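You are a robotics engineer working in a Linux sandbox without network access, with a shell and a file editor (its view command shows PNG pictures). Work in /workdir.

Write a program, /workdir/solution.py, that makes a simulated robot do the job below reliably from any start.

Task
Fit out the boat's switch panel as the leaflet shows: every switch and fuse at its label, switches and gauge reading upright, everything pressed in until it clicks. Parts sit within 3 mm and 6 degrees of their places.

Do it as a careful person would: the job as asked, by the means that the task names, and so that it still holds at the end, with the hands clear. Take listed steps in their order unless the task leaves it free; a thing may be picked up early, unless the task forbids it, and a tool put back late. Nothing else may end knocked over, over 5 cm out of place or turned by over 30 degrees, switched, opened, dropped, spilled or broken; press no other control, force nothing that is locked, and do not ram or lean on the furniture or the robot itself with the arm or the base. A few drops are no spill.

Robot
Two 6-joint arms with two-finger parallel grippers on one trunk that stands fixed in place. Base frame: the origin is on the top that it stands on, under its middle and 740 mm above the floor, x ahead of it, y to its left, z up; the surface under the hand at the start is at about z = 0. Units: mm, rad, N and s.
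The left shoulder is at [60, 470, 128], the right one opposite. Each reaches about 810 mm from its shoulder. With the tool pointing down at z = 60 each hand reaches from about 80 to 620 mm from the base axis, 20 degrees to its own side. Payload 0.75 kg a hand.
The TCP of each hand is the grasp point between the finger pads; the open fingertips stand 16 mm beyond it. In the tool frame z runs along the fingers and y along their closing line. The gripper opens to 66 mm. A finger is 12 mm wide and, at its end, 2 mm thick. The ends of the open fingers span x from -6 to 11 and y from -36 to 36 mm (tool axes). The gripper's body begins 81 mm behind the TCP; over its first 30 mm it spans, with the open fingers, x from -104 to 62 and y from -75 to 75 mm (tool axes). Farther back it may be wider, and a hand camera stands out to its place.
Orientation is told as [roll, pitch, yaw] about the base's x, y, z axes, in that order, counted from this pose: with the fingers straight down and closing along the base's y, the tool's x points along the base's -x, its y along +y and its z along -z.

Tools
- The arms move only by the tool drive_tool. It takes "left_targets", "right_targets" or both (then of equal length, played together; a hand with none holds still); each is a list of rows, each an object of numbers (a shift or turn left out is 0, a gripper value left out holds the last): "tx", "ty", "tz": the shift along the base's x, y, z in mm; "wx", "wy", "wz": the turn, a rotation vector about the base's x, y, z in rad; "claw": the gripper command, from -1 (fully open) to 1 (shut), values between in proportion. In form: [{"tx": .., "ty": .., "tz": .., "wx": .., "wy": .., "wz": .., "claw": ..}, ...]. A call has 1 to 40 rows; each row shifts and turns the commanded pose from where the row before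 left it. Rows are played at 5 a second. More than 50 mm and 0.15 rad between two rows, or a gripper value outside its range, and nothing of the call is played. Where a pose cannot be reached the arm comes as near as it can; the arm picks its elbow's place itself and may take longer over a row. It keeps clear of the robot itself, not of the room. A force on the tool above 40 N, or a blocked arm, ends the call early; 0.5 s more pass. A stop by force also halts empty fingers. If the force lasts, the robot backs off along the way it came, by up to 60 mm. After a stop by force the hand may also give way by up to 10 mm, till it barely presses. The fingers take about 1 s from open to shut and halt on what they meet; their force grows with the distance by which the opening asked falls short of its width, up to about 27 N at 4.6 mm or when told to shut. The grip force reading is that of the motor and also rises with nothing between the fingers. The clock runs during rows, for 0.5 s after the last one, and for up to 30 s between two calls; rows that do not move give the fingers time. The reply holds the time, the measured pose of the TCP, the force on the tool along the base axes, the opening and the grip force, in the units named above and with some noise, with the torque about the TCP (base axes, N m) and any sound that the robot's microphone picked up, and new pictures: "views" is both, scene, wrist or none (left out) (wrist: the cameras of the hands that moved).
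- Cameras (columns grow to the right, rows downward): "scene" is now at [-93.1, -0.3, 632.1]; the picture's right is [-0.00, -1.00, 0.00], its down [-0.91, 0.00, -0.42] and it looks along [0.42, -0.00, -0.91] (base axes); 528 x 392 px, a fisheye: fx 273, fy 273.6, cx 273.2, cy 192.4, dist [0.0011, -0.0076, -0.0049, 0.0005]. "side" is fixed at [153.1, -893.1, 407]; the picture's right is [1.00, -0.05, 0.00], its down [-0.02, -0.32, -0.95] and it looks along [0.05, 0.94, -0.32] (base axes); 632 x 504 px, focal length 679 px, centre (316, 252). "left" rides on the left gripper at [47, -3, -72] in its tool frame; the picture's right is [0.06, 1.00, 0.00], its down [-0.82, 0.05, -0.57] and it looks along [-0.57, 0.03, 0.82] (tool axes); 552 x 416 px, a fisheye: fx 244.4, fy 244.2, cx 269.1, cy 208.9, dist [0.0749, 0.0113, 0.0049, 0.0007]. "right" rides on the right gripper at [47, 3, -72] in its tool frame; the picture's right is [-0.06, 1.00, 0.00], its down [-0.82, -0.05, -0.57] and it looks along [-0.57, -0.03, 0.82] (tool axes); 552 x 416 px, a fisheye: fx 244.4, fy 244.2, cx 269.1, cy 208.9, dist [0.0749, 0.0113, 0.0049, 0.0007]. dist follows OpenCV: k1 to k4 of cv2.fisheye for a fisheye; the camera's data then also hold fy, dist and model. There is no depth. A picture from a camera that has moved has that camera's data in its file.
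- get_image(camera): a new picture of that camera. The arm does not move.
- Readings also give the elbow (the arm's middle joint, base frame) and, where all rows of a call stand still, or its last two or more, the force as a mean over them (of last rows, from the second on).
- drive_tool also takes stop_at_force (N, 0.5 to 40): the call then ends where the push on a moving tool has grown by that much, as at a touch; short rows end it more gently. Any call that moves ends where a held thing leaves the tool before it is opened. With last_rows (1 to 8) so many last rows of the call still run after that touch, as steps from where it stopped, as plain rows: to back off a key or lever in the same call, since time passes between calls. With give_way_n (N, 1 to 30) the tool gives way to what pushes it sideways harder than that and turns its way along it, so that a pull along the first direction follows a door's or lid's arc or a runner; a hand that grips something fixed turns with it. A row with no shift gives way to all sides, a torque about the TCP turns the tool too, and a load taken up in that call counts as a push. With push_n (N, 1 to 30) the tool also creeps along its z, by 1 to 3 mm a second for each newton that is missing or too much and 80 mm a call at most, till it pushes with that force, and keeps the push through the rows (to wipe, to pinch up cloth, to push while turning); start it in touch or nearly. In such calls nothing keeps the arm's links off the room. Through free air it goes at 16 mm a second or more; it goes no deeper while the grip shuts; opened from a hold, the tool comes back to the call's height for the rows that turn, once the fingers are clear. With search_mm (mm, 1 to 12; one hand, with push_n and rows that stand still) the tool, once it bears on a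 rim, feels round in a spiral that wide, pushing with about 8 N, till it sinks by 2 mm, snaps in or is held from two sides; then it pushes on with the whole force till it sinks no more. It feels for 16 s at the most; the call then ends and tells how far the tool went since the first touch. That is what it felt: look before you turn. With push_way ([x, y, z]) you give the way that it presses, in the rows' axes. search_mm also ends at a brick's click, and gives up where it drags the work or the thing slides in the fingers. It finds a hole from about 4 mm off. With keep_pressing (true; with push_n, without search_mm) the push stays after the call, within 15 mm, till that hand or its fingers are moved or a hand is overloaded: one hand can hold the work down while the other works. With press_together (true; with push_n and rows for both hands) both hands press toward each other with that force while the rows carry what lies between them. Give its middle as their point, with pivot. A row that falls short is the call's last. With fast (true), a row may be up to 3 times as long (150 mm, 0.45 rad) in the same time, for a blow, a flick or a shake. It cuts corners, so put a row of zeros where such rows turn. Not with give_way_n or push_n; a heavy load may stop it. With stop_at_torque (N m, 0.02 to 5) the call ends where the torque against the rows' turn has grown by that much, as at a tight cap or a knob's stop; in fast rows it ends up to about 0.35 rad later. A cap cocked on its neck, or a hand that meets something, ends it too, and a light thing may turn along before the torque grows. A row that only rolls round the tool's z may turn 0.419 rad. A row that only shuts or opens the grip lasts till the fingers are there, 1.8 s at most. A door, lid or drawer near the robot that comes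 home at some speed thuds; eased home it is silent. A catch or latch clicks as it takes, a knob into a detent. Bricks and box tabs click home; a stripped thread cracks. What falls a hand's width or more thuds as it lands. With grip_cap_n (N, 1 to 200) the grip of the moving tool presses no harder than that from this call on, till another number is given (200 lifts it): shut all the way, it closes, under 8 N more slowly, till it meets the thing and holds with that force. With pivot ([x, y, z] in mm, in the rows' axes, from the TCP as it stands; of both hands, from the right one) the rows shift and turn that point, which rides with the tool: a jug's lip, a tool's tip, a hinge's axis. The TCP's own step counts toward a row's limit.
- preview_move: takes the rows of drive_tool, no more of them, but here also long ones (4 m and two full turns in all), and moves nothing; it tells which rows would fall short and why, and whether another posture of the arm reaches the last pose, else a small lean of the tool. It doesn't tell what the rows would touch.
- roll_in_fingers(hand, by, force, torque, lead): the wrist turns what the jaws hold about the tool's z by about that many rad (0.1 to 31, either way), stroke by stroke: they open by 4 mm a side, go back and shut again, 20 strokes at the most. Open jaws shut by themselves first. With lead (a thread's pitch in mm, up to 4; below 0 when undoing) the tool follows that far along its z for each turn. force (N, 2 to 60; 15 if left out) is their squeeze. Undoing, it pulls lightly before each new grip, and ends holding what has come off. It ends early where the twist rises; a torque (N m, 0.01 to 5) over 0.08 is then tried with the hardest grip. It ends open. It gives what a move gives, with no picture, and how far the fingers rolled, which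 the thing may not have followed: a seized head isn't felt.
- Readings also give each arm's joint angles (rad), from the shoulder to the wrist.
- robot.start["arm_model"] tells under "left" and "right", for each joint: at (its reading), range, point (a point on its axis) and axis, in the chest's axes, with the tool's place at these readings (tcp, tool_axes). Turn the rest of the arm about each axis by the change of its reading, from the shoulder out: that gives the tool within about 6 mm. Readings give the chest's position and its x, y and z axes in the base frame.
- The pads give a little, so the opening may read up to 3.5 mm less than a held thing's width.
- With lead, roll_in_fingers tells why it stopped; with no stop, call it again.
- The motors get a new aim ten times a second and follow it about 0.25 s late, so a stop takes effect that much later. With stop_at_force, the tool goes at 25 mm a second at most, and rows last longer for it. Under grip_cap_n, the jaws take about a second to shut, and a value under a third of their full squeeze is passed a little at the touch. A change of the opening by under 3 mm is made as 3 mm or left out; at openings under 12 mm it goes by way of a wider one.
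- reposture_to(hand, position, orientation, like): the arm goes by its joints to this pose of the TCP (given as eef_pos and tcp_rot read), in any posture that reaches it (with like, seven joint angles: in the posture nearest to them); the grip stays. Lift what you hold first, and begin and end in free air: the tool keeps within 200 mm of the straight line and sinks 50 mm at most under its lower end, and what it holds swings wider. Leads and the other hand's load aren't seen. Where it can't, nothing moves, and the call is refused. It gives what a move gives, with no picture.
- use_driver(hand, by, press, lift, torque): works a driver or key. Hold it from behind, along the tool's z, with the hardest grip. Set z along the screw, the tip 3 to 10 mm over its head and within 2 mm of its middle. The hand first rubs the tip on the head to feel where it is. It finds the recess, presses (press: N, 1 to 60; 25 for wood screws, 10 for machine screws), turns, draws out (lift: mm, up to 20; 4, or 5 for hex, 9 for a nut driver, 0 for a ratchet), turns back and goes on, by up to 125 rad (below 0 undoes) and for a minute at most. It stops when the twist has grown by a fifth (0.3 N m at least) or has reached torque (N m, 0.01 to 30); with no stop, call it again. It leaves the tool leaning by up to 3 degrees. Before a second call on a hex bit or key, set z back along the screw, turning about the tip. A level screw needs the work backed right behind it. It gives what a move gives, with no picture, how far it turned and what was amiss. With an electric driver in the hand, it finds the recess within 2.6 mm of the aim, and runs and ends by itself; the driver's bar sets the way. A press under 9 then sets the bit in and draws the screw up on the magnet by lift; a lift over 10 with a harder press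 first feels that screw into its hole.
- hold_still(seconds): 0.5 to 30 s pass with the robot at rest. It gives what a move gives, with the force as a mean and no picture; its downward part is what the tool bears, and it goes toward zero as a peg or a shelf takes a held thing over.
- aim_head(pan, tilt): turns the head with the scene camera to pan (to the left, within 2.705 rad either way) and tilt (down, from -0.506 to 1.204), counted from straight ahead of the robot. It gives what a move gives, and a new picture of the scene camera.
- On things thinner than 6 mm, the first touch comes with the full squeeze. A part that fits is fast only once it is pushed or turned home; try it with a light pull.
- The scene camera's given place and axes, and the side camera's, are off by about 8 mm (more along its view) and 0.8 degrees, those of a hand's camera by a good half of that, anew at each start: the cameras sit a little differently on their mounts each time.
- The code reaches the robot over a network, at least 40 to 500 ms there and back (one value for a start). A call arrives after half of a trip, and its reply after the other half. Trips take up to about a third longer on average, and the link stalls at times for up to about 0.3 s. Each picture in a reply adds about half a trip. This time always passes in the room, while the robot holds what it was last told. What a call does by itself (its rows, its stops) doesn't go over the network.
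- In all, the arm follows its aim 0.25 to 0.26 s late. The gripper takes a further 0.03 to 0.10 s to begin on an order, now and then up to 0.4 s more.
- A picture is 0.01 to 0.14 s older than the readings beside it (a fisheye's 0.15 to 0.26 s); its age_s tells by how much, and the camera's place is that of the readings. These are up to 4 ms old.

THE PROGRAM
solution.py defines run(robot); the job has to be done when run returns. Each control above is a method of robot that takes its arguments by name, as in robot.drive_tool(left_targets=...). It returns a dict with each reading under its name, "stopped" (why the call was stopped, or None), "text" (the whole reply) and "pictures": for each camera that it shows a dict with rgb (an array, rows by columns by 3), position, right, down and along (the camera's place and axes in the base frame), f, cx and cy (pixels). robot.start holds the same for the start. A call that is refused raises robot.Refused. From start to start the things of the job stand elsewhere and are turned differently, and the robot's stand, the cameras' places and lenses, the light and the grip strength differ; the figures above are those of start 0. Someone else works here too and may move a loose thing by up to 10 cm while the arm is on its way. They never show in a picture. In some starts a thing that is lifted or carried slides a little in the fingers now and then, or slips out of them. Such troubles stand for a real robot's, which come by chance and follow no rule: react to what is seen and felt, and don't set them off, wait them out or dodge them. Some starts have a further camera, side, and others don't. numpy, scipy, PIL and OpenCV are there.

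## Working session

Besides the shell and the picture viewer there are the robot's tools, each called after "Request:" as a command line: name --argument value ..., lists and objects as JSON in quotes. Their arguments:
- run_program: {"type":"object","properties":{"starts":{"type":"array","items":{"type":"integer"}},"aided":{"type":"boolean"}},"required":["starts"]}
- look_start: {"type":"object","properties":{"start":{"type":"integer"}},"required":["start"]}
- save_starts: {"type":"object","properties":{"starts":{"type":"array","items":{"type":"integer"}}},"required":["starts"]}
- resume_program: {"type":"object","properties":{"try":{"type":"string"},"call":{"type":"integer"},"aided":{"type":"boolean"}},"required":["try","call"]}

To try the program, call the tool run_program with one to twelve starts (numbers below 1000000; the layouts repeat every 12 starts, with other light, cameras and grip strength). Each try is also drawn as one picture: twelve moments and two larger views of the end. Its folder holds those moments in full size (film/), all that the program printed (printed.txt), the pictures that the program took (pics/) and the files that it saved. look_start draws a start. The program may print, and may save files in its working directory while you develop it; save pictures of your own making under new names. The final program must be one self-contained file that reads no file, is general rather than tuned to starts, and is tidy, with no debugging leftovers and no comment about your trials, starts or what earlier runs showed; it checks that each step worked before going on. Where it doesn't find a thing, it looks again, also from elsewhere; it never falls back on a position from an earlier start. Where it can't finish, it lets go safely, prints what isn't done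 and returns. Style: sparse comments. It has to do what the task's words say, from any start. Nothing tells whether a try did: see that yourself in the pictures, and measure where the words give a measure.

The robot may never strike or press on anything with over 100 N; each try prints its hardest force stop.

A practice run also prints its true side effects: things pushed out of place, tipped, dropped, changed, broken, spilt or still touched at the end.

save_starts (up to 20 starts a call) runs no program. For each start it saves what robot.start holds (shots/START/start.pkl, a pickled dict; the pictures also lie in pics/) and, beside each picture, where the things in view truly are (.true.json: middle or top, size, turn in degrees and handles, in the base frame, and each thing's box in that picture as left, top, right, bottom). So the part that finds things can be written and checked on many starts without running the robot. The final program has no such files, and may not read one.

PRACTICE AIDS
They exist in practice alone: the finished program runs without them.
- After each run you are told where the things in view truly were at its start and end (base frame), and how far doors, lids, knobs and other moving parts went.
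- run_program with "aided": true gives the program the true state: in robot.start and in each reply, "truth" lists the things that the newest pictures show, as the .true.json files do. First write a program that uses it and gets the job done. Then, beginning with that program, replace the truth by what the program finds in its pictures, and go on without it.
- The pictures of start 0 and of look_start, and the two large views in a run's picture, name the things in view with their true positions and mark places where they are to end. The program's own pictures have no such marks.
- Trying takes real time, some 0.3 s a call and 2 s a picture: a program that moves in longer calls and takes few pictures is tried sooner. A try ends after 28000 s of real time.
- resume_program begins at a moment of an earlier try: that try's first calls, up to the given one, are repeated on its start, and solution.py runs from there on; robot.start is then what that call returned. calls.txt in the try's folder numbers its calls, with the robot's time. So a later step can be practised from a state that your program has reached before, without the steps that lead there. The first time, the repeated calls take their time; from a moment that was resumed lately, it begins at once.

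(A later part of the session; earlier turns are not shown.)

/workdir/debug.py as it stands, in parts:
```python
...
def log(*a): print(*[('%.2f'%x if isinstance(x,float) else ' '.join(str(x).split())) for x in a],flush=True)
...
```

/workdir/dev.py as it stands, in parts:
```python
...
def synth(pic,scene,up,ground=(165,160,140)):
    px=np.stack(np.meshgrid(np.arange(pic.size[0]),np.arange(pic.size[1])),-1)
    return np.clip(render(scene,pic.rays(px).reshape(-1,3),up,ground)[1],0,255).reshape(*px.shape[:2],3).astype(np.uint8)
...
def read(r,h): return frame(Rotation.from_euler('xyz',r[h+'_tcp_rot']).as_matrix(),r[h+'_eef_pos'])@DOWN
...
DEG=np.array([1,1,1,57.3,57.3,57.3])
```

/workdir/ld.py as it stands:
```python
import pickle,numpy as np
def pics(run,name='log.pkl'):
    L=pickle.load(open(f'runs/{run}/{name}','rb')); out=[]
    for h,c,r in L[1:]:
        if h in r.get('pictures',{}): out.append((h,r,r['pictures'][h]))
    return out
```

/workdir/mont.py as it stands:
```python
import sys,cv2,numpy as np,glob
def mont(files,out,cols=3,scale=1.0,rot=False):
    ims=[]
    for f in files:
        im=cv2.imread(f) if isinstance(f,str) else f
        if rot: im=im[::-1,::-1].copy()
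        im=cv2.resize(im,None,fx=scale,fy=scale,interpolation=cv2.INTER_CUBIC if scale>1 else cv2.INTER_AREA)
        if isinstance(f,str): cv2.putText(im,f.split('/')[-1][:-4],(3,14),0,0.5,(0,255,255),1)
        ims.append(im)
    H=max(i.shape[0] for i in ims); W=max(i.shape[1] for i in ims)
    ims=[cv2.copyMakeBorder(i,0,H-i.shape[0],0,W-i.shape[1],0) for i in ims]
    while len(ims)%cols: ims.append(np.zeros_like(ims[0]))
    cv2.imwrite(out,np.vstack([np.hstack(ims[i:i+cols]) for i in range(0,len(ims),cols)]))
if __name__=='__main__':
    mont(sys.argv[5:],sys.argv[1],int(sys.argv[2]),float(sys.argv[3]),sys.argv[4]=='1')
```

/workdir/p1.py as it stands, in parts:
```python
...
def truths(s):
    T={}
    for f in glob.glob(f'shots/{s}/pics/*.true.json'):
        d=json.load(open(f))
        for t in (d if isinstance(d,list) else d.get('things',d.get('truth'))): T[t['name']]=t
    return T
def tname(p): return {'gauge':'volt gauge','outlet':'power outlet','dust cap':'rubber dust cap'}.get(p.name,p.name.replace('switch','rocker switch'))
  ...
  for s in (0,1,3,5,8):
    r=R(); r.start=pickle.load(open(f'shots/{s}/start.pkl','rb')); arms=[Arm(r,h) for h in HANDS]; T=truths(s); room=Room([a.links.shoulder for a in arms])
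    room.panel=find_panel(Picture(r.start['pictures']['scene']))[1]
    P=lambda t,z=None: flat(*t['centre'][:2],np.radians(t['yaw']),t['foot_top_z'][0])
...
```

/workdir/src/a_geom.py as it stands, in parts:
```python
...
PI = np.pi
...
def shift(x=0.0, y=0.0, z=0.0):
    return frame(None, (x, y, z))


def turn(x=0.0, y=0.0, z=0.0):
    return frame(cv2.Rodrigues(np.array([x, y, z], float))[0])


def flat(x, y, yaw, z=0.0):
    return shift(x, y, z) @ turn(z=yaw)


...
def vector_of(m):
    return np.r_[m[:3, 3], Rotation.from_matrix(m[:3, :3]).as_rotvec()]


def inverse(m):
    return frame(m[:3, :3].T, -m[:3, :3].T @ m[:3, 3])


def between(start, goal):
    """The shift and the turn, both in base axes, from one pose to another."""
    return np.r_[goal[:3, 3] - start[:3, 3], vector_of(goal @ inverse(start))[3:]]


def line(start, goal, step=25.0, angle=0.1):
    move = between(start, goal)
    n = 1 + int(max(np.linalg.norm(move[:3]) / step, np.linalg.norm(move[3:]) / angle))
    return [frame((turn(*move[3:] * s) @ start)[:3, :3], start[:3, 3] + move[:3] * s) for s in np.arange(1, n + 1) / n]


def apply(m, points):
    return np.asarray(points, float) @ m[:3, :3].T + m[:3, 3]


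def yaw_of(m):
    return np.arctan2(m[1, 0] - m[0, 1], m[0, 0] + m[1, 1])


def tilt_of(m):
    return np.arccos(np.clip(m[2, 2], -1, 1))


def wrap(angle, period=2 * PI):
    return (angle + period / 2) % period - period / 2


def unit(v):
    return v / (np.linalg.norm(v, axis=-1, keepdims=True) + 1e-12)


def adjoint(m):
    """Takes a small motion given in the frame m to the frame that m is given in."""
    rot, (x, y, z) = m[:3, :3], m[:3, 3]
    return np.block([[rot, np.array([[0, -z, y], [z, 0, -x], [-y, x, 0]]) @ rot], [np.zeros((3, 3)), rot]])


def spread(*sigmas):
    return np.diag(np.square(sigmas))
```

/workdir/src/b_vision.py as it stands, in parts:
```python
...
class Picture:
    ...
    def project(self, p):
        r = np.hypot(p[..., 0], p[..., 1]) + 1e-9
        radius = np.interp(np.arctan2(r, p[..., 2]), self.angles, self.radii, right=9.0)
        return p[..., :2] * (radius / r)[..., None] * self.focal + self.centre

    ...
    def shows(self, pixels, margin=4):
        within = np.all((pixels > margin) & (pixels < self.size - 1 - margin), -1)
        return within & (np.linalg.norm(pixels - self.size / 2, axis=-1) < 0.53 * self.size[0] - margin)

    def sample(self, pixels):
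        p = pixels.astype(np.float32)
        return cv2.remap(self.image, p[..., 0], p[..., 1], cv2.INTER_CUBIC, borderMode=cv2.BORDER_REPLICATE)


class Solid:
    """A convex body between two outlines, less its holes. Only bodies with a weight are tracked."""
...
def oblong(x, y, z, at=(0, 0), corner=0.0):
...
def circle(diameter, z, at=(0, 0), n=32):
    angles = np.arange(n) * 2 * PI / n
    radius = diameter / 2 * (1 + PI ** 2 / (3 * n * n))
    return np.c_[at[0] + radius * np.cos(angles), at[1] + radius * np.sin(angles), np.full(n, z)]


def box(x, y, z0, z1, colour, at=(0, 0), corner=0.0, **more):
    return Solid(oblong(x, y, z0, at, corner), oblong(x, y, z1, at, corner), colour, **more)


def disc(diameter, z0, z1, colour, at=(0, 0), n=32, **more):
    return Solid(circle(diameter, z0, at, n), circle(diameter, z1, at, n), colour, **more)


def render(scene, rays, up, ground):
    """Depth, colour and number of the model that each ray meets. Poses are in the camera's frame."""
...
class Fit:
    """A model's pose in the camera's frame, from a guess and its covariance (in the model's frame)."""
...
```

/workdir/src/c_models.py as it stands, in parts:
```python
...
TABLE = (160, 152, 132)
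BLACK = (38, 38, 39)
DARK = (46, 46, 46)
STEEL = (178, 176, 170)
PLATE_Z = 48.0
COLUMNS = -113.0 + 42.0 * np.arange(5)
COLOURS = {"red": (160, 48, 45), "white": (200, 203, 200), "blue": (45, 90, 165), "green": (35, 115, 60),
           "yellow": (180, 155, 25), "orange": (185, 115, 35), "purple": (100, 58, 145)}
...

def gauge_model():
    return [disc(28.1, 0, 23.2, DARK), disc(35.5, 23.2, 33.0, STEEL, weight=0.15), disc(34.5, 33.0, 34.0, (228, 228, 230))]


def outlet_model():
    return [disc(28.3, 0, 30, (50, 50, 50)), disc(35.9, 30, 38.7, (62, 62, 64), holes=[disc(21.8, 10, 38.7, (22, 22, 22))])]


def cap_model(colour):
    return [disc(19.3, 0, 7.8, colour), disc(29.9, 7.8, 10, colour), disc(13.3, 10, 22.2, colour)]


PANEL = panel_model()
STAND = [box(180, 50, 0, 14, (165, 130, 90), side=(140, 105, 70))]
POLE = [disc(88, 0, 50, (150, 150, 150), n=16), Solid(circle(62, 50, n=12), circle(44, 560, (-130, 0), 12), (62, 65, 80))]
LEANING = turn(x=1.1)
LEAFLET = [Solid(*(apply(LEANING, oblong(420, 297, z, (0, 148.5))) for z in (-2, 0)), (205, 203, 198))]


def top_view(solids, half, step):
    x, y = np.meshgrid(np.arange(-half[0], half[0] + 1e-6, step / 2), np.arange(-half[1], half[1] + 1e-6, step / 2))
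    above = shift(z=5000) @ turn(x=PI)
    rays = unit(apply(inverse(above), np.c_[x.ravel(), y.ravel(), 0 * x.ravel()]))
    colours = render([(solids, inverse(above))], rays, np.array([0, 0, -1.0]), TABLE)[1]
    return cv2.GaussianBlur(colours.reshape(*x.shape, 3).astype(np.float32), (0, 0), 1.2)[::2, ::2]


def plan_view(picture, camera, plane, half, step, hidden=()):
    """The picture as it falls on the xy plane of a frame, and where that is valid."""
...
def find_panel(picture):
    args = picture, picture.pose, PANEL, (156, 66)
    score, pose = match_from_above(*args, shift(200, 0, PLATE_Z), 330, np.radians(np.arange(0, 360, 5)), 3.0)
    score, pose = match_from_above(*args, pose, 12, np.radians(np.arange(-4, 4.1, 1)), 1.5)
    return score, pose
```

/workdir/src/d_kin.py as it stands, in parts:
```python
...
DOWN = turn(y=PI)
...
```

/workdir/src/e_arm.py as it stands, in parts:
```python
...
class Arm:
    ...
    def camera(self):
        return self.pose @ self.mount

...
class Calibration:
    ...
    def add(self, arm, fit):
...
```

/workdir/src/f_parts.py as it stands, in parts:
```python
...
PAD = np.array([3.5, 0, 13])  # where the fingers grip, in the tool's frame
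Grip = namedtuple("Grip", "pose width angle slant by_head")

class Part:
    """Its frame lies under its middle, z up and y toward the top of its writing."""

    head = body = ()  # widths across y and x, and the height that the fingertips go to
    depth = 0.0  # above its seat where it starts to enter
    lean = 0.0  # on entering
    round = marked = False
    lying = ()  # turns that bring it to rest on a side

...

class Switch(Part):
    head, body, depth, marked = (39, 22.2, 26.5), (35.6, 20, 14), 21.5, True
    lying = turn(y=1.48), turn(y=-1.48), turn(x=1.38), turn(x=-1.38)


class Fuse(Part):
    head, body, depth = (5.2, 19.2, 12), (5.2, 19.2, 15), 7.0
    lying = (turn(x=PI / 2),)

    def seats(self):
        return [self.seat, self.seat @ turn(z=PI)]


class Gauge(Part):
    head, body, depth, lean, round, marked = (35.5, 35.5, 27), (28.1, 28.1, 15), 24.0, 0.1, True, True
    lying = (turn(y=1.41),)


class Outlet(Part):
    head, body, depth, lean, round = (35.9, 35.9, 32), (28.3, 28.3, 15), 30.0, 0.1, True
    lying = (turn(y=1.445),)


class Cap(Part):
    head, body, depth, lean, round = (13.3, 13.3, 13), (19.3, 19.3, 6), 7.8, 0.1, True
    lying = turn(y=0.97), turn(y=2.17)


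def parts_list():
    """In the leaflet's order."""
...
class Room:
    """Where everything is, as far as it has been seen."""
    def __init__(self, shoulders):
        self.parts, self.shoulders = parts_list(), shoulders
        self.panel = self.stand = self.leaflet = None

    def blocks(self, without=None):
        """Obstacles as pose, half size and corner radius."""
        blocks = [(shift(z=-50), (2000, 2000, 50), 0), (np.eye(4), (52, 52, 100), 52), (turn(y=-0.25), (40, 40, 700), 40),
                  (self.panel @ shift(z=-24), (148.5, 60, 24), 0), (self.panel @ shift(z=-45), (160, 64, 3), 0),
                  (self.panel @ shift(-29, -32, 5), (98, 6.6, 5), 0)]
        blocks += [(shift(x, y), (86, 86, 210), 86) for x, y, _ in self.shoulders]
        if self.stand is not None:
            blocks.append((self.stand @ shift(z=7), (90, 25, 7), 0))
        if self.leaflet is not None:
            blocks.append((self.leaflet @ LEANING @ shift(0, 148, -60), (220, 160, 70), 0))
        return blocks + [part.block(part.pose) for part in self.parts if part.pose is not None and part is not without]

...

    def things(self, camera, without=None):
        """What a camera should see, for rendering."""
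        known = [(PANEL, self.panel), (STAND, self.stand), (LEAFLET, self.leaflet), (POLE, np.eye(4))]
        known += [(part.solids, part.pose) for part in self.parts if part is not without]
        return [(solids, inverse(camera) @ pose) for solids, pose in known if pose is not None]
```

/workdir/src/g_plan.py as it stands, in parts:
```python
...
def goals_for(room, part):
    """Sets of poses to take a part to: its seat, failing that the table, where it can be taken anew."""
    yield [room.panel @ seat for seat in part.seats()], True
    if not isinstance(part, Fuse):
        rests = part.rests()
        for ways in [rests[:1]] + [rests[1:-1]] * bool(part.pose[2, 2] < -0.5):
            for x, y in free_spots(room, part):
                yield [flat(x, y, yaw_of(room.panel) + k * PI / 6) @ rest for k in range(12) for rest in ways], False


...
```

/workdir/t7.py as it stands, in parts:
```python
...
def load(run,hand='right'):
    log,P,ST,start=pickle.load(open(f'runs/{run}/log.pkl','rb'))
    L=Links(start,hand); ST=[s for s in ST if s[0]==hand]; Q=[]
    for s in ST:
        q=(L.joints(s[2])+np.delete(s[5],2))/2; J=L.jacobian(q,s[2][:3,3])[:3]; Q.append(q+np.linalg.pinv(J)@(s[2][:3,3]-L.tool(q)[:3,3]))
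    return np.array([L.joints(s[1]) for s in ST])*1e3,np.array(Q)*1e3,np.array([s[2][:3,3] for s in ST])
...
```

View /workdir/v/a.png

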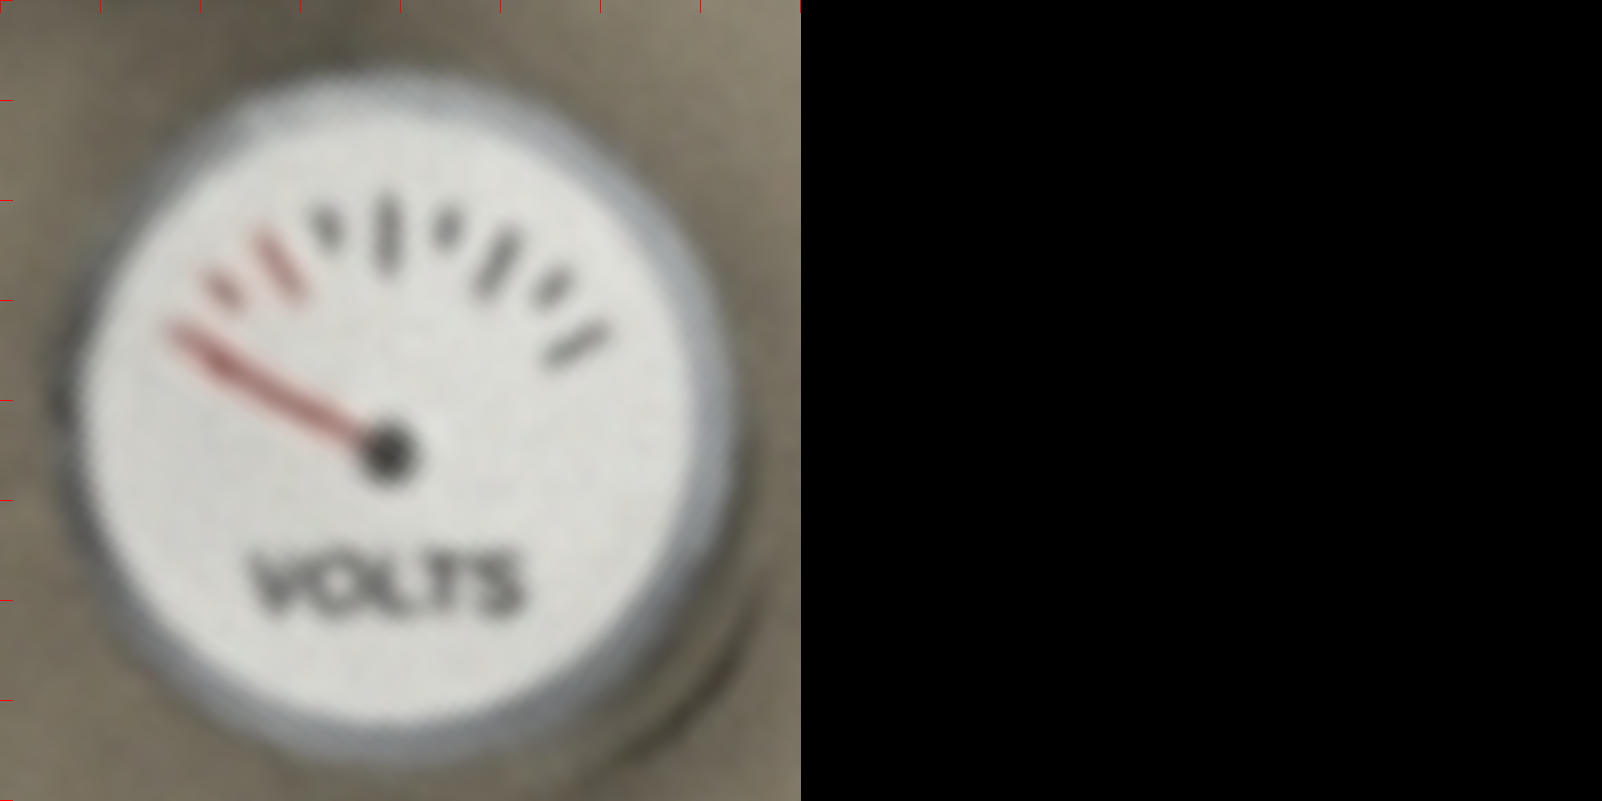

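```bash
cd /workdir && cat > g5.py <<'E'
from dev import *
K=pickle.load(open('runs/024_start0/log.pkl','rb')); out=[]
for p in parts_list():
    if 'fuse' in p.name and p.name[0] not in 'oy' or p.name=='gauge': continue
    k=[k for k in K if k['part']==p.name and k['tag']=='pre'][-1]; pic=Picture(k['pic'])
    im=plan_view(pic,k['tool']@k['mount'],k['poses'][p.name]@shift(z=p.size[2]),(20,25),0.125)[0][::-1,:,::-1].clip(0,255).astype(np.uint8).copy()
    for i in range(0,401,40): cv2.line(im,(i,0),(i,8),(0,0,255)); cv2.line(im,(0,i),(8,i),(0,0,255))
    out.append(im)
mont(out,'v/a.png',5)
E
python3 g5.py
```

```text
(no output)
```

View /workdir/v/a.png

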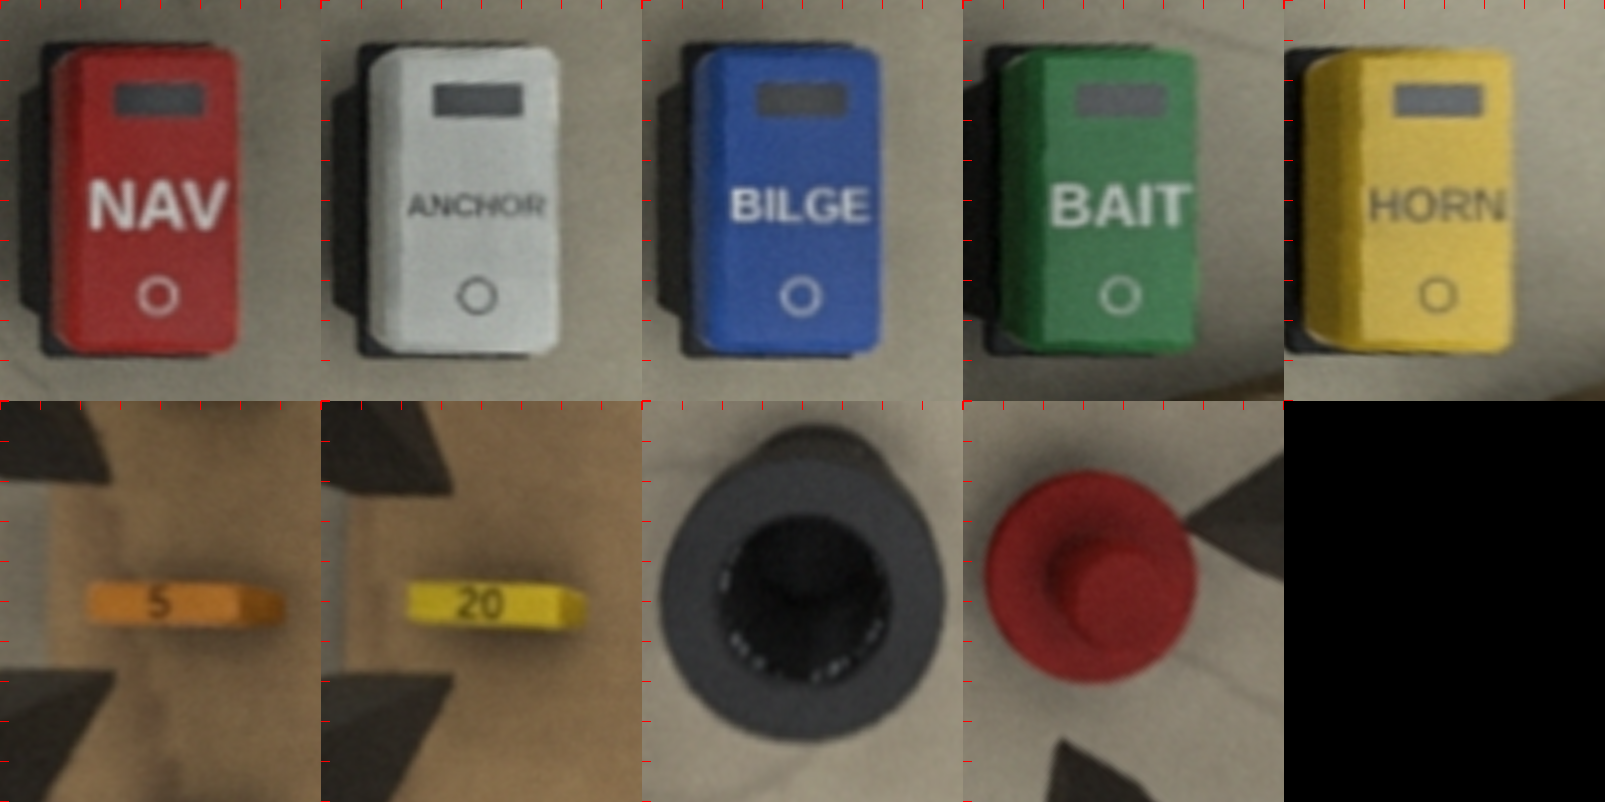

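```bash
cd /workdir && python3 - <<'E'
p='/workdir/src/c_models.py'; s=open(p).read()
old=s[s.index("def gauge_model"):s.index("def outlet_model")]
s=s.replace(old,'''def gauge_model():
    return [disc(28.1, 0, 24, DARK), disc(35.7, 24, 33.9, (125, 128, 135), side=(160, 155, 145), weight=0),
            disc(30.1, 33.9, 34, COLOURS["white"], n=48)]


def dial_model():
    """The gauge's face with its hub, needle, ticks and word."""
    marks = [disc(3, 34, 34.1, (50, 50, 50), (0, -1.6)), box(13.6, 3, 34, 34.1, (135, 135, 135), (0, -8.2))]
    for k in range(9):
        inner = 0 if k == 8 else 10.3 if k % 2 else 9
        place = flat(0, -1.6, np.radians(30 + 15 * k))
        bar = (apply(place, oblong(12.8 - inner, 0.8, z, (6.4 + inner / 2, 0))) for z in (34, 34.1))
        marks.append(Solid(*bar, (150, 75, 70) if k > 5 else (70, 70, 70)))
    return gauge_model() + marks


''')
open(p,'w').write(s)
E
cat > g6.py <<'E'
from dev import *
from p1 import truths
K=pickle.load(open('runs/024_start0/log.pkl','rb')); out=[]
k=K[0]; pic=Picture(k['pic']); P=K[-1]['panel']
f=Fit(pic,PANEL,inverse(pic.pose)@P,spread(15,15,15,.015,.015,.015),reaches=(8,4,3)); cam=P@inverse(f.pose); print(f.quality,between(pic.pose,cam)*DEG)
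im=plan_view(pic,cam,k['leaflet']@LEANING@shift(y=148.5),(250,200),0.8)[0][::-1,:,::-1].clip(0,255).astype(np.uint8).copy()
cv2.rectangle(im,(50,int(51.5/.8)),(575,int(348.5/.8)),(0,0,255)); out.append(im)
sy=synth(pic,[(s,inverse(cam)@p) for s,p in ((PANEL,P),(POLE,np.eye(4)),(LEAFLET,k['leaflet']),(STAND,k['stand']))],inverse(cam)[:3,2])
out.append(cv2.resize(pic.rgb[...,::-1],None,fx=1.3,fy=1.3)); out.append(cv2.resize(((sy.astype(int)+pic.rgb)//2).astype(np.uint8)[...,::-1],None,fx=1.3,fy=1.3))
mont(out,'v/a.png',3)
E
python3 g6.py
```

```text
0.8507058444404358 [-5.11 -3.53 23.53 -0.15  0.63  0.31]Traceback (most recent call last):
  File "/workdir/g6.py", line 6, in <module>
    im=plan_view(pic,cam,k['leaflet']@LEANING@shift(y=148.5),(250,200),0.8)[0][::-1,:,::-1].clip(0,255).astype(np.uint8).copy()
                         ~~~~~~~~~~~~^~~~~~~~
ValueError: matmul: Input operand 0 does not have enough dimensions (has 0, gufunc core with signature (n?,k),(k,m?)->(n?,m?) requires 1)
```

View /workdir/v/a.png

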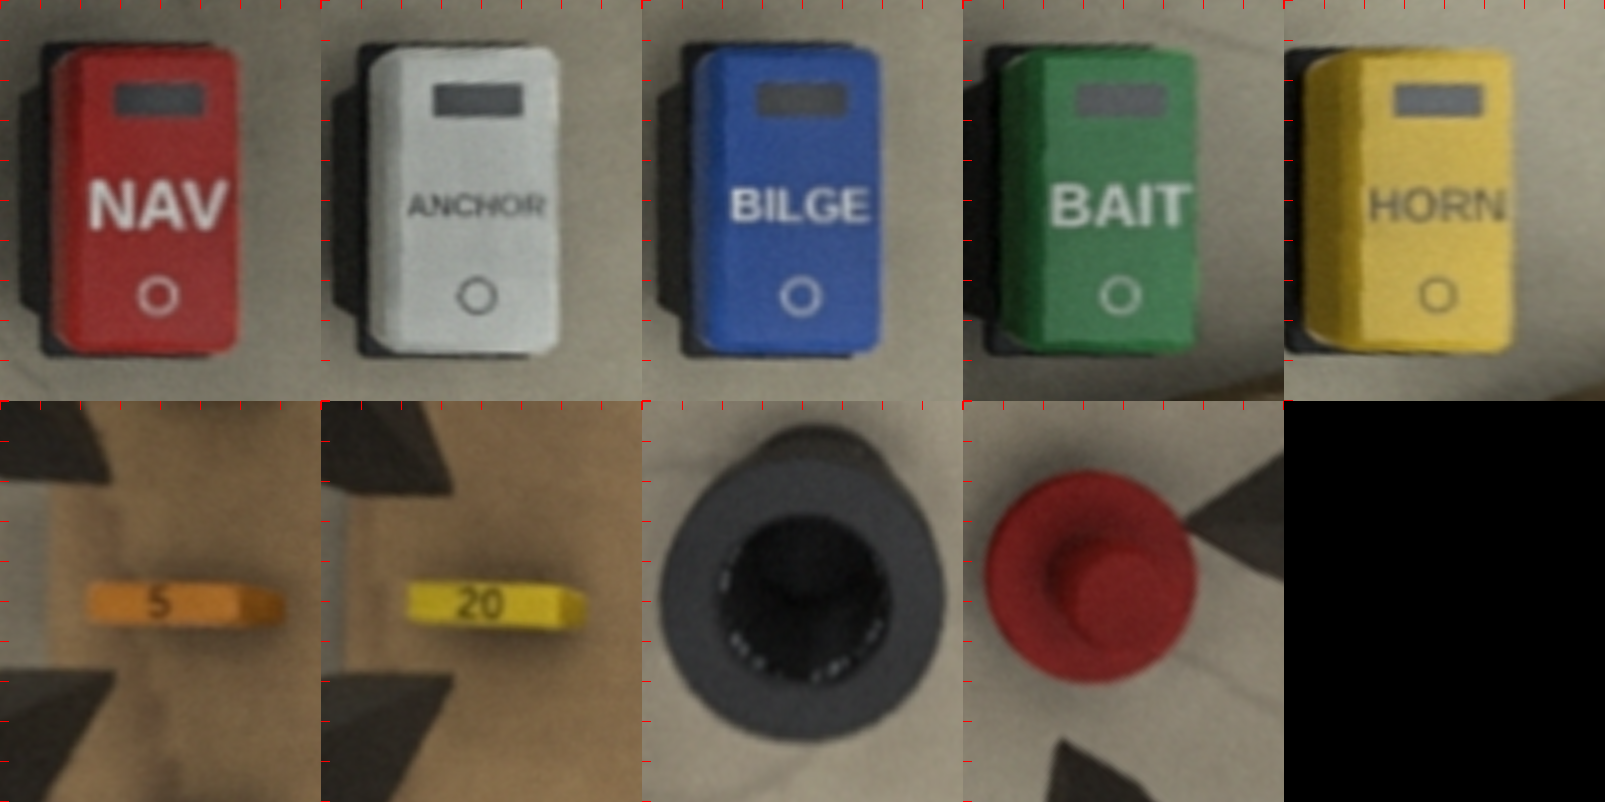

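```bash
cd /workdir && sed -i "s/^k=K\[0\];/t=truths(0)['switch panel leaflet']; k=K[0]; k['leaflet']=flat(*t['centre'][:2],np.radians(t['yaw']))@shift(y=-96.5);/" g6.py && python3 g6.py
```

```text
0.8507058444404358 [-5.11 -3.53 23.53 -0.15  0.63  0.31]
```

View /workdir/v/a.png

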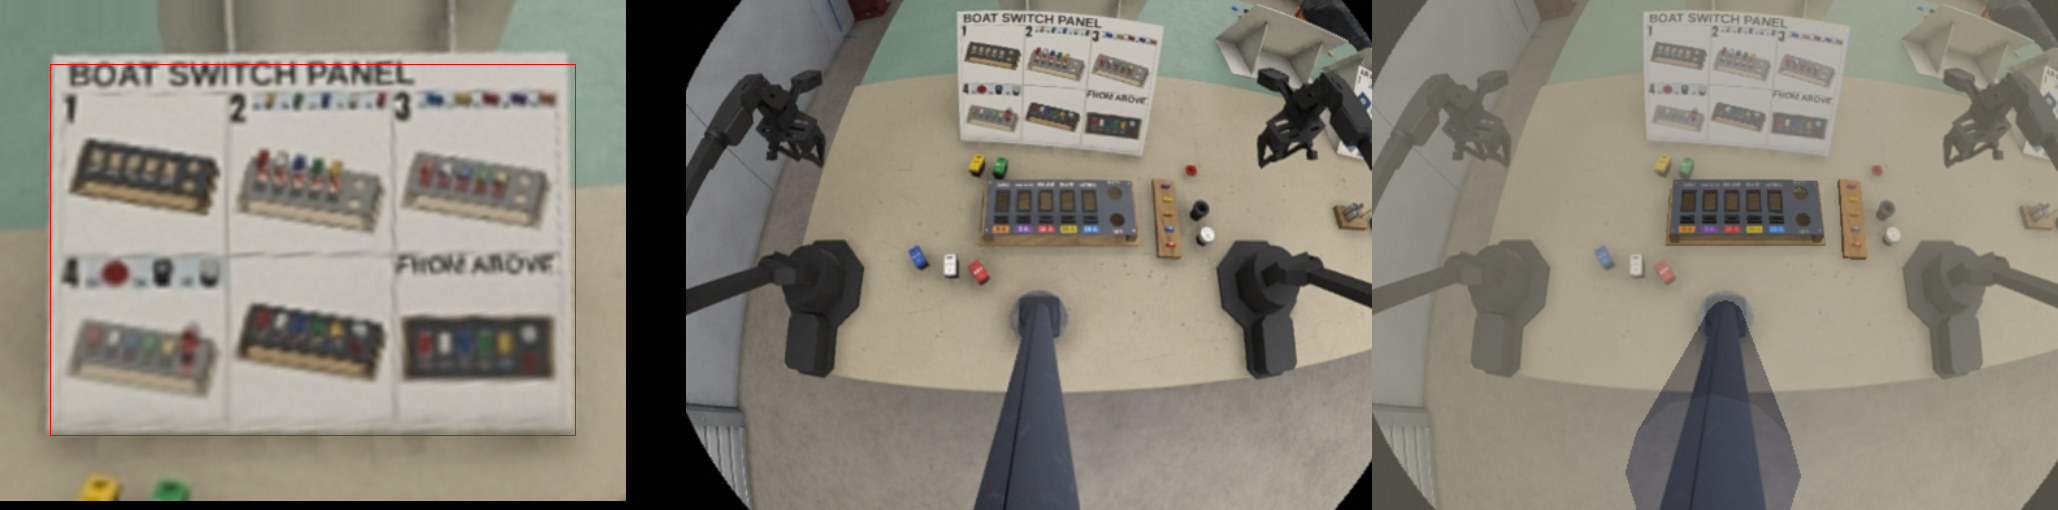

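```bash
cd /workdir && python3 - <<'E'
p='/workdir/src/c_models.py'; s=open(p).read()
old=s[s.index("STAND = ["):s.index("def top_view")]
s=s.replace(old,'''POLE = [disc(92, 0, 50, (115, 118, 122), n=16), disc(72, 50, 90, (55, 58, 66), n=8),
        Solid(circle(46, 90, (-8, 0), 12), circle(44, 560, (-152, 0), 12), (62, 65, 80))]
ARM_FOOT = [disc(215, 0, 22, BLACK, n=12), disc(125, 22, 150, BLACK, n=12), box(130, 110, 0, 60, BLACK, (-135, 0))]
LEANING = turn(x=1.1)
LEAFLET = [Solid(*(apply(LEANING, oblong(430, 312, z, (0, 152))) for z in (-2, 0)), (190, 187, 180))]
PRINT = [box(420, 302, -1, 0, (190, 187, 180)), box(275, 16, 0, 1, (120, 120, 120), (-58, 137))]
PRINT += [box(116, 48, 0, 1, (grey,) * 3, (x, y)) for x, y, grey in (
    (-134, 57, 70), (-2, 41, 125), (130, 47, 125), (-135, -89, 125), (-2, -75, 70), (133, -80, 60))]


''')
s=s.replace('STEEL = (178, 176, 170)\n','WOOD = (160, 122, 80)\n')
open(p,'w').write(s)
p='/workdir/src/f_parts.py'; s=open(p).read()
old=s[s.index("class Part:"):s.index("class Switch(")]
s=s.replace(old,'''class Thing:
    """Something loose. Its frame lies under its middle, z up and y toward the top of its writing."""

    round = marked = seated = False
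    tilts = (np.eye(4),)  # in which it can rest

    def __init__(self, name, colour, solids):
        self.name, self.colour, self.solids, self.pose = name, colour, solids, None
        self.corners = np.vstack([solid.corners for solid in solids])
        self.size = np.ptp(self.corners, axis=0)
        self.centre = np.array([0, 0, self.size[2] / 2])
        self.radius = np.linalg.norm(self.corners - self.centre, axis=1).max()
        self.rests = [shift(*-apply(tilt, self.centre)[:2], -apply(tilt, self.corners)[:, 2].min()) @ tilt for tilt in self.tilts]

    def block(self):
        return self.pose @ shift(*self.centre), self.size / 2, self.size[0] / 2 * self.round


class Part(Thing):
    head = body = ()  # widths across y and x, and the height that the fingertips go to
    depth = 0.0  # above its seat where it starts to enter
    lean = 0.0  # on entering

    def __init__(self, name, colour, solids, seat):
        super().__init__(name, colour, solids)
        self.seat, self.grips = shift(*seat), []
        for (*widths, tip), way in ((self.head, 1), (self.body, -1)):
            for k, slant in itertools.product(range(0, 24, 1 if self.round else 6), np.arange(-1.2, 1.21, 0.1)):
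                pad = shift(z=tip + way * (5.3 * abs(np.sin(slant)) + 3 * np.cos(slant))) @ turn(y=PI * (way < 0) - slant)
                self.grips.append(Grip(turn(z=k * PI / 12) @ pad @ DOWN @ shift(*-PAD), widths[k % 12 > 0], k * PI / 12,
                                       slant, way > 0))

    def seats(self):
        """The poses on the panel that count as its place."""
        return [self.seat @ turn(z=k * PI / 12) for k in range(24 if self.round and not self.marked else 1)]


''')
s=s.replace("lying = turn(y=1.48), turn(y=-1.48), turn(x=1.38), turn(x=-1.38)","tilts = turn(), turn(y=1.48), turn(x=1.38), turn(y=PI)")
s=s.replace("lying = (turn(x=PI / 2),)","tilts = turn(), turn(x=PI / 2)").replace("lying = (turn(y=1.41),)","tilts = turn(), turn(y=1.41), turn(y=PI)")
s=s.replace("lying = (turn(y=1.445),)","tilts = turn(), turn(y=1.445), turn(y=PI)").replace("lying = turn(y=0.97), turn(y=2.17)","tilts = turn(), turn(y=0.97), turn(y=2.17), turn(y=PI)").replace("tilts = (np.eye(4),)","tilts = (turn(),)")
s=s.replace("""        self.panel = self.stand = self.leaflet = None
""","""        self.stand = Thing("fuse stand", WOOD, [box(180, 50, 0, 14, WOOD)])
        self.panel = self.leaflet = None

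    def loose(self, without=None):
        return [thing for thing in (self.stand, *self.parts) if thing.pose is not None and thing is not without]

    def floor(self, point, without=None):
        \"\"\"The height of what a thing would lie on there.\"\"\"
        tops = [(self.panel, (146, 60), PLATE_Z)] + [(self.stand.pose, (90, 25), 14)] * (self.stand in self.loose(without))
        return max([z for pose, half, z in tops if np.all(np.abs(apply(inverse(pose), point)[:2]) < half)], default=0)
""")
s=s.replace("""        if self.stand is not None:
            blocks.append((self.stand @ shift(z=7), (90, 25, 7), 0))
""","").replace("[part.block(part.pose) for part in self.parts if part.pose is not None and part is not without]","[thing.block() for thing in self.loose(without)]").replace("turn(y=-0.25)","turn(y=-0.26)")
s=s[:s.index("    def things(")]+'''    def scene(self, camera, without=None):
        """What a camera should see, the panel first."""
        known = [(PANEL, self.panel), (LEAFLET, self.leaflet), (POLE, turn())]
        known += [(ARM_FOOT, shift(x, y)) for x, y, _ in self.shoulders]
        known += [(thing.solids, thing.pose) for thing in self.loose(without)]
        return [(solids, inverse(camera) @ pose) for solids, pose in known if pose is not None]
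'''
open(p,'w').write(s)
p='/workdir/src/g_plan.py'; s=open(p).read()
s=s.replace("""        rests = part.rests()
        for ways in [rests[:1]] + [rests[1:-1]] * bool(part.pose[2, 2] < -0.5):""","""        for ways in [part.rests[:1]] + [part.rests[1:-1]] * bool(part.pose[2, 2] < -0.5):""")
open(p,'w').write(s)
E
cat > src/h_find.py <<'E'


# ---------------------------------------------------------------- finding things

def misfit(real, model):
    """How unlike a seen colour is to an expected one, shadows forgiven."""
    change = np.log(np.maximum(real, 0) + 30) - np.log(np.add(model, 30))
    level = change.mean(-1)
    return np.sqrt(np.sum((change - level[..., None]) ** 2, -1) + np.maximum(0, np.maximum(level - 0.1, -level - 0.3)) ** 2)


def evidence(real, ground, colour):
    """From -1 where a colour is that of the expected background to 1 where it is the one sought."""
    return np.clip((misfit(real, ground) - misfit(real, colour)) / np.maximum(misfit(colour, ground), 0.2), -1, 1)


def grid(xs, ys):
    return np.stack(np.meshgrid(xs, ys), -1)


class View:
    """A picture, its camera's true pose and what rides with the camera. Colours are balanced by the table's."""

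    def __init__(self, room, picture, camera, riders=(), gain=1.0):
        self.room, self.picture, self.camera, self.riders = room, picture, camera, list(riders)
        self.up, self.gain = camera[2, :3], gain
        pixels = grid(*(np.arange(10, size - 10, 10) for size in picture.size))
        rays = picture.rays(pixels).reshape(-1, 3)
        x, y, _ = self.meet(rays, 0).T
        bare = (render(self.scene(), rays, self.up, TABLE)[2] < 0) & picture.shows(pixels).ravel()
        bare &= (rays @ self.up < -0.3) & (np.abs(x - 200) < 250) & (np.abs(y) < 400)
        if bare.sum() > 80:
            colours = picture.rgb[pixels[..., 1], pixels[..., 0]].reshape(-1, 3)[bare].astype(float)
            low, high = np.percentile(colours.sum(1), (45, 85))
            self.gain = TABLE / np.median(colours[(colours.sum(1) >= low) & (colours.sum(1) <= high)], 0)
        picture.image = (picture.rgb * self.gain).astype(np.float32)

    def scene(self, without=None):
        return self.room.scene(self.camera, without) + self.riders

    def meet(self, rays, height):
        rays = rays @ self.camera[:3, :3].T
        return self.camera[:3, 3] + rays * ((height - self.camera[2, 3]) / np.minimum(rays[..., 2:], -1e-3))

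    def pixel(self, point):
        return self.picture.project(apply(inverse(self.camera), point))

    def candidates(self, thing):
        """Rays toward the likeliest blots of the thing's colour."""
        points = np.dstack([grid(np.arange(-100, 560, 2.0), np.arange(-460, 460, 2.0)), np.full((460, 330), 20.0)])
        pixels = self.pixel(points)
        shown = self.picture.shows(pixels)
        rays = unit(apply(inverse(self.camera), points[shown]))
        blots = np.zeros(shown.shape, np.float32)
        blots[shown] = np.maximum(0, evidence(self.picture.sample(pixels)[shown], render(self.scene(thing), rays, self.up, TABLE)[1], thing.colour))
        width = np.sqrt(thing.size[0] * thing.size[1]) / 6
        blots = cv2.GaussianBlur(blots, (0, 0), width) - cv2.GaussianBlur(blots, (0, 0), 2.5 * width)
        peaks = np.argwhere((blots == cv2.dilate(blots, np.ones((9, 9)))) & (blots > max(0.05, 0.3 * blots.max())))
        return [unit(apply(inverse(self.camera), points[i, j])) for i, j in sorted(peaks, key=lambda p: -blots[tuple(p)])[:4]]

    def guesses(self, thing, ray, rests):
        """The best pose along a ray for each way of resting, with its rough score."""
        for rest, floor in itertools.product(rests, (0, 14, PLATE_Z)):
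            slotted = isinstance(thing, Fuse) and rest is thing.rests[0]
            height = floor - 7 * slotted + apply(rest, thing.centre)[2]
            middle = self.meet(ray, height)
            if self.room.floor(middle, thing) != floor or slotted and floor != 14:
                continue
            patch, best = Patch(self, thing, middle), (-np.inf,)
            yaws = np.arange(0, 2 * PI, PI / 10) if abs(rest[2, 2]) < 0.9 else [0] if thing.round else np.arange(0, PI, PI / 16)
            for yaw in [yaw_of(self.room.stand.pose) + PI / 2] if slotted else yaws:
                pose = flat(*middle[:2], yaw, floor - 7 * slotted) @ rest
                score, towards = patch.slide(pose)
                if score > best[0]:
                    best = score, shift(*self.meet(towards, height) - middle) @ pose
            yield best

    def refine(self, thing, pose, doubt=3.0):
        """Fits the edges of a resting thing. Returns how well it then explains the picture, and its pose."""
        middle = apply(pose, thing.centre)
        spin = 1e-4 if thing.round and abs(pose[2, 2]) > 0.99 else 0.1
        height, rock = (3, 0.15) if middle[2] > PLATE_Z + 2 and not thing.seated else (0.4, 0.005 + 0.04 * (abs(pose[2, 2]) < 0.99))
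        into = adjoint(inverse(pose) @ shift(*middle))
        covariance = into @ spread(doubt, doubt, height, rock, rock, spin) @ into.T
        reach = int(np.clip(2.2 * doubt * self.picture.focal[0] / np.linalg.norm(middle - self.camera[:3, 3]), 3, 14))
        fit = Fit(self.picture, thing.solids, inverse(self.camera) @ pose, covariance, self.scene(thing), self.up, TABLE,
                  (reach, reach // 4 + 2, 3))
        pose = self.camera @ fit.pose
        return self.rate(thing, pose) * (0.75 + 0.25 * min(1, fit.quality / 0.6)), pose

    def rate(self, thing, pose):
        return Patch(self, thing, apply(pose, thing.centre)).rate(pose)

    def find(self, thing):
        best, rays = (0.0, None), self.candidates(thing)
        for rests in (thing.rests[:1], thing.rests[1:]):
            if best[0] < 0.7:
                rough = [(self.rate(thing, pose), pose) for ray in rays for _, pose in self.guesses(thing, ray, rests)]
                rough = sorted(rough, key=lambda each: -each[0])[:3]
                best = max([best] + [self.refine(thing, pose) for score, pose in rough if score > 0.1], key=lambda each: each[0])
        return best


class Patch:
    """The part of a picture around a thing, as evidence for its own colour and for its dark body."""

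    def __init__(self, view, thing, middle):
        self.view, self.thing = view, thing
        distance = np.linalg.norm(middle - view.camera[:3, 3])
        self.step = thing.radius / 15 * view.picture.focal[0] / distance
        pixels = view.pixel(middle) + self.step * grid(*[np.arange(-27, 28)] * 2)
        self.rays, self.shown = view.picture.rays(pixels), view.picture.shows(pixels)
        depth, ground, _ = render(view.scene(thing), self.rays.reshape(-1, 3), view.up, TABLE)
        self.depth, real = depth.reshape(self.shown.shape), view.picture.sample(pixels)
        free = self.shown & (self.depth > distance - thing.radius)
        self.signs = [(free * evidence(real, ground.reshape(real.shape), colour)).astype(np.float32) for colour in (thing.colour, DARK)]
        self.kinds = np.array([0 if tuple(solid.colours[0]) == thing.colour else 1 if solid.colours[0].max() < 70 else 2
                               for solid in thing.solids] + [3])

    def masks(self, pose):
        seen = inverse(self.view.camera) @ pose
        depth, _, owner = render([([solid], seen) for solid in self.thing.solids], self.rays.reshape(-1, 3), self.view.up, TABLE)
        return self.kinds[owner].reshape(self.shown.shape), depth.reshape(self.shown.shape)

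    def slide(self, pose):
        kinds = self.masks(pose)[0][9:-9, 9:-9]
        sums = sum(cv2.matchTemplate(sign, (kinds == k).astype(np.float32), cv2.TM_CCORR) for k, sign in enumerate(self.signs))
        _, score, _, (x, y) = cv2.minMaxLoc(sums)
        return score, self.rays[y + 18, x + 18]

    def rate(self, pose):
        """About 1 where the thing's colours fill its outline and do not spill over it."""
        kinds, depth = self.masks(pose)
        visible = self.shown & (depth < self.depth + 0.5)
        inside = sum(weight * sign[visible & (kinds == k)].sum() for k, (sign, weight) in enumerate(zip(self.signs, (1, 0.5))))
        area = np.sum(visible & (kinds == 0)) + 0.5 * np.sum(visible & (kinds == 1))
        away = cv2.distanceTransform((kinds == 3).astype(np.uint8), cv2.DIST_L2, 3)
        spill = np.maximum(self.signs[0], 0)[(away > 1 + 1 / self.step) & (away < 6 + 1 / self.step)].sum()
        return (inside - spill) / max(area, 0.4 * np.sum(kinds == 0), 1)


def find_leaflet(view):
    """The leaning board's pose, by the pattern of its pictures."""
    template = cv2.GaussianBlur(top_view(PRINT, (230, 170), 5.0).mean(2), (0, 0), 1.5)[::3, ::3].ravel()
    points = apply(LEANING, np.c_[grid(np.arange(-230, 231, 15), np.arange(-19, 322, 15)).reshape(-1, 2), 0 * template])
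    grey = cv2.GaussianBlur(np.log(view.picture.image.mean(2) + 30), (0, 0), 3)

    def best(places):
        scores = []
        for chunk in np.array_split(np.array(places), 1 + len(places) // 500):
            x, y, yaw = chunk.T[..., None]
            pixels = view.pixel(np.stack([x + np.cos(yaw) * points[:, 0] - np.sin(yaw) * points[:, 1],
                                          y + np.sin(yaw) * points[:, 0] + np.cos(yaw) * points[:, 1], 0 * x + points[:, 2]], -1))
            shown = view.picture.shows(pixels)
            values = cv2.remap(grey, *np.moveaxis(pixels, -1, 0).astype(np.float32), cv2.INTER_LINEAR)
            shown &= values > np.log(100)
            count = shown.sum(1, keepdims=True) + 1e-6
            a, b = (shown * (v - np.sum(v * shown, 1, keepdims=True) / count) for v in (values, template))
            scores.append(np.sum(a * b, 1) / np.sqrt(np.sum(a * a + 1e-3, 1) * np.sum(b * b, 1) + 1e-6) * np.sqrt(shown.mean(1)))
        return np.concatenate(scores).max(), places[np.concatenate(scores).argmax()]

    facing = yaw_of(view.room.panel)
    places = [(*apply(view.room.panel, (x, y, 0))[:2], facing + yaw)
              for x in range(-300, 301, 20) for y in range(80, 461, 20) for yaw in np.arange(-0.6, 0.61, 0.15)]
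    score, place = best(places)
    score, place = best([np.add(place, d) for d in itertools.product(range(-15, 16, 5), range(-15, 16, 5), np.arange(-0.1, 0.11, 0.025))])
    return score, flat(*place)
E
cat > d1.py <<'E'
from dev import *
from p1 import truths,tname
import time
for s in map(int,sys.argv[1:]):
    S=pickle.load(open(f'shots/{s}/start.pkl','rb')); T=truths(s); room=Room([(60,470,128),(60,-470,128)]); pic=Picture(S['pictures']['scene']); t0=time.time()
    room.panel=find_panel(pic)[1]; f=Fit(pic,PANEL,inverse(pic.pose)@room.panel,spread(15,15,15,.015,.015,.015)); v=View(room,pic,room.panel@inverse(f.pose))
    sc,L=find_leaflet(v); t=T.get('switch panel leaflet'); o=['leaf %.2f'%sc+(str(np.round(vector_of(inverse(flat(*t['centre'][:2],np.radians(t['yaw']))@shift(y=-96.5))@L)*DEG)[[0,1,5]]) if t else str(L[:2,3].round()))]; room.leaflet=L
    for p in [room.stand]+room.parts:
        q,X=v.find(p); t=T.get(tname(p))
        if X is None or t is None: o.append(p.name[:3]+' none'); continue
        e=np.linalg.norm(apply(X,p.centre)-t['centre']); dy=abs(wrap(np.degrees(yaw_of(X))-t['yaw'],180))*(not p.round)
        o.append('%s %.2f%s'%(p.name[:3],q,'(%d,%d,%d)'%(e,dy,np.degrees(tilt_of(X))) if e>14 or dy>12 or abs(np.degrees(tilt_of(X))-t['tilt'])>15 else ''))
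        if p is room.stand: p.pose=X
    print(s,'%.0fs'%(time.time()-t0),' '.join(o),flush=True)
E
export OMP_NUM_THREADS=1; (python3 d1.py 0 1 2 3 4 5 > o1.txt 2>&1 &) ; python3 d1.py 6 7 8 9 10 11 > o2.txt 2>&1; sleep 5; cat o1.txt o2.txt
```

```text
0 11s leaf 0.59[ 1.  9. -3.] fus 0.18 red 0.19 whi 0.50 blu 0.38 gre 0.59(427,77,179) yel 0.34 ora 0.38(158,31,90) pur 0.24(92,68,90) red 0.92(220,13,90) yel 0.28(433,75,89) blu 0.36(516,39,89) gau 0.91 out 0.68 dus 0.57(6,0,124)
1 11s leaf 0.56[ 1. 16. -0.] fus 0.23 red 0.49 whi 0.65 blu 0.46 gre 0.57(326,62,179) yel 0.44 ora 0.31(118,48,90) pur 0.23(140,66,90) red 0.86(170,29,90) yel 0.30(494,78,89) blu 0.34(491,12,89) gau 0.94 out 0.65 dus 0.54(11,0,124)
2 12s leaf 0.54[-14.  -3.  -1.] fus 0.17 red 0.43 whi 0.58 blu 0.36 gre 0.52(386,7,179) yel 0.38 ora 0.27(377,57,89) pur 0.24(236,68,90) red 0.81(200,31,90) yel 0.24(374,57,89) blu 0.34(419,58,90) gau 0.84 out 0.60 dus 0.46(8,0,55)
3 12s leaf 0.61[-7. -9. -1.] fus 0.30 red 0.38 whi 0.64 blu 0.46 gre 0.54(532,22,179) yel 0.39 ora 0.33(352,56,89) pur 0.24(200,69,90) red 0.85(164,33,90) yel 0.35(343,75,89) blu 0.33(486,3,89) gau 0.90 out 0.67(6,0,179) dus 0.55(15,0,124)
4 11s leaf 0.59[-5. 11. -0.] fus 0.24(14,0,0) red 0.49 whi 0.64 blu 0.36 gre 0.58(481,22,179) yel 0.38 ora 0.32(437,74,90) pur 0.22(86,0,0) red 0.89(252,50,89) yel 0.34(428,74,89) blu 0.35(363,21,90) gau 0.93(15,0,0) out 0.77(18,0,83) dus 0.54(13,0,124)
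5 11s leaf 0.70[-0. -7. -1.] fus 0.25 red 0.43 whi 0.60 blu 0.41 gre 0.51(537,66,179) yel 0.31 ora 0.37(460,71,90) pur none red 0.78(159,54,90) yel 0.32(448,89,89) blu 0.30(533,0,89) gau 0.94 out 0.46 dus 0.58(7,0,55)
6 11s leaf 0.54[-73. -35.] fus none red 0.20 whi 0.45(505,86,0) blu 0.39(17,2,0) gre 0.48(378,50,84) yel none ora 0.21(219,82,90) pur 0.22(96,63,90) red 0.65(284,61,90) yel 0.15(391,46,89) blu 0.31(540,8,89) gau 0.91 out 0.58 dus 0.61(9,0,124)
7 11s leaf 0.84[-18.  10.  -0.] fus 0.23(19,0,0) red 0.47 whi 0.61 blu 0.47(15,1,0) gre 0.61(372,47,179) yel 0.33 ora 0.36(512,85,89) pur 0.25(89,41,90) red 0.81(196,59,90) yel 0.35(504,85,89) blu 0.39(411,66,89) gau 0.93(16,0,0) out 0.74(19,0,0) dus 0.54(19,0,124)
8 11s leaf 0.65[ 6. -0. -0.] fus 0.28 red 0.38 whi 0.69 blu 0.52 gre 0.57(509,51,179) yel 0.42 ora 0.37(319,27,89) pur 0.27(226,45,90) red 0.69(157,26,90) yel 0.30(304,26,89) blu 0.38(441,9,89) gau 0.94 out 0.69 dus 0.68
9 11s leaf 0.52[-113.  -15.] fus 0.16 red 0.46 whi 0.60 blu 0.46 gre 0.58(388,75,84) yel 0.28 ora 0.28(444,66,89) pur 0.24(103,0,0) red 0.67(167,66,89) yel 0.26(437,66,89) blu 0.43(433,30,89) gau 0.91 out none dus 0.61(8,0,124)
10 11s leaf 0.83[ 7.  0. -1.] fus 0.25 red 0.33 whi 0.54 blu 0.43 gre 0.60(424,82,179) yel 0.39 ora 0.28(216,45,90) pur none red none yel 0.30(406,62,89) blu 0.15(510,8,89) gau 0.90 out 0.77 dus 0.59(6,0,55)
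11 12s leaf 0.62[ 6.  7. -2.] fus 0.18 red 0.42 whi 0.55 blu 0.41(14,1,0) gre 0.59(290,48,179) yel 0.26(14,0,0) ora 0.38(142,12,90) pur none red 0.90(203,12,90) yel 0.26(412,85,89) blu 0.25(480,13,89) gau 0.91 out 0.55(14,0,0) dus 0.53(12,0,124)
```

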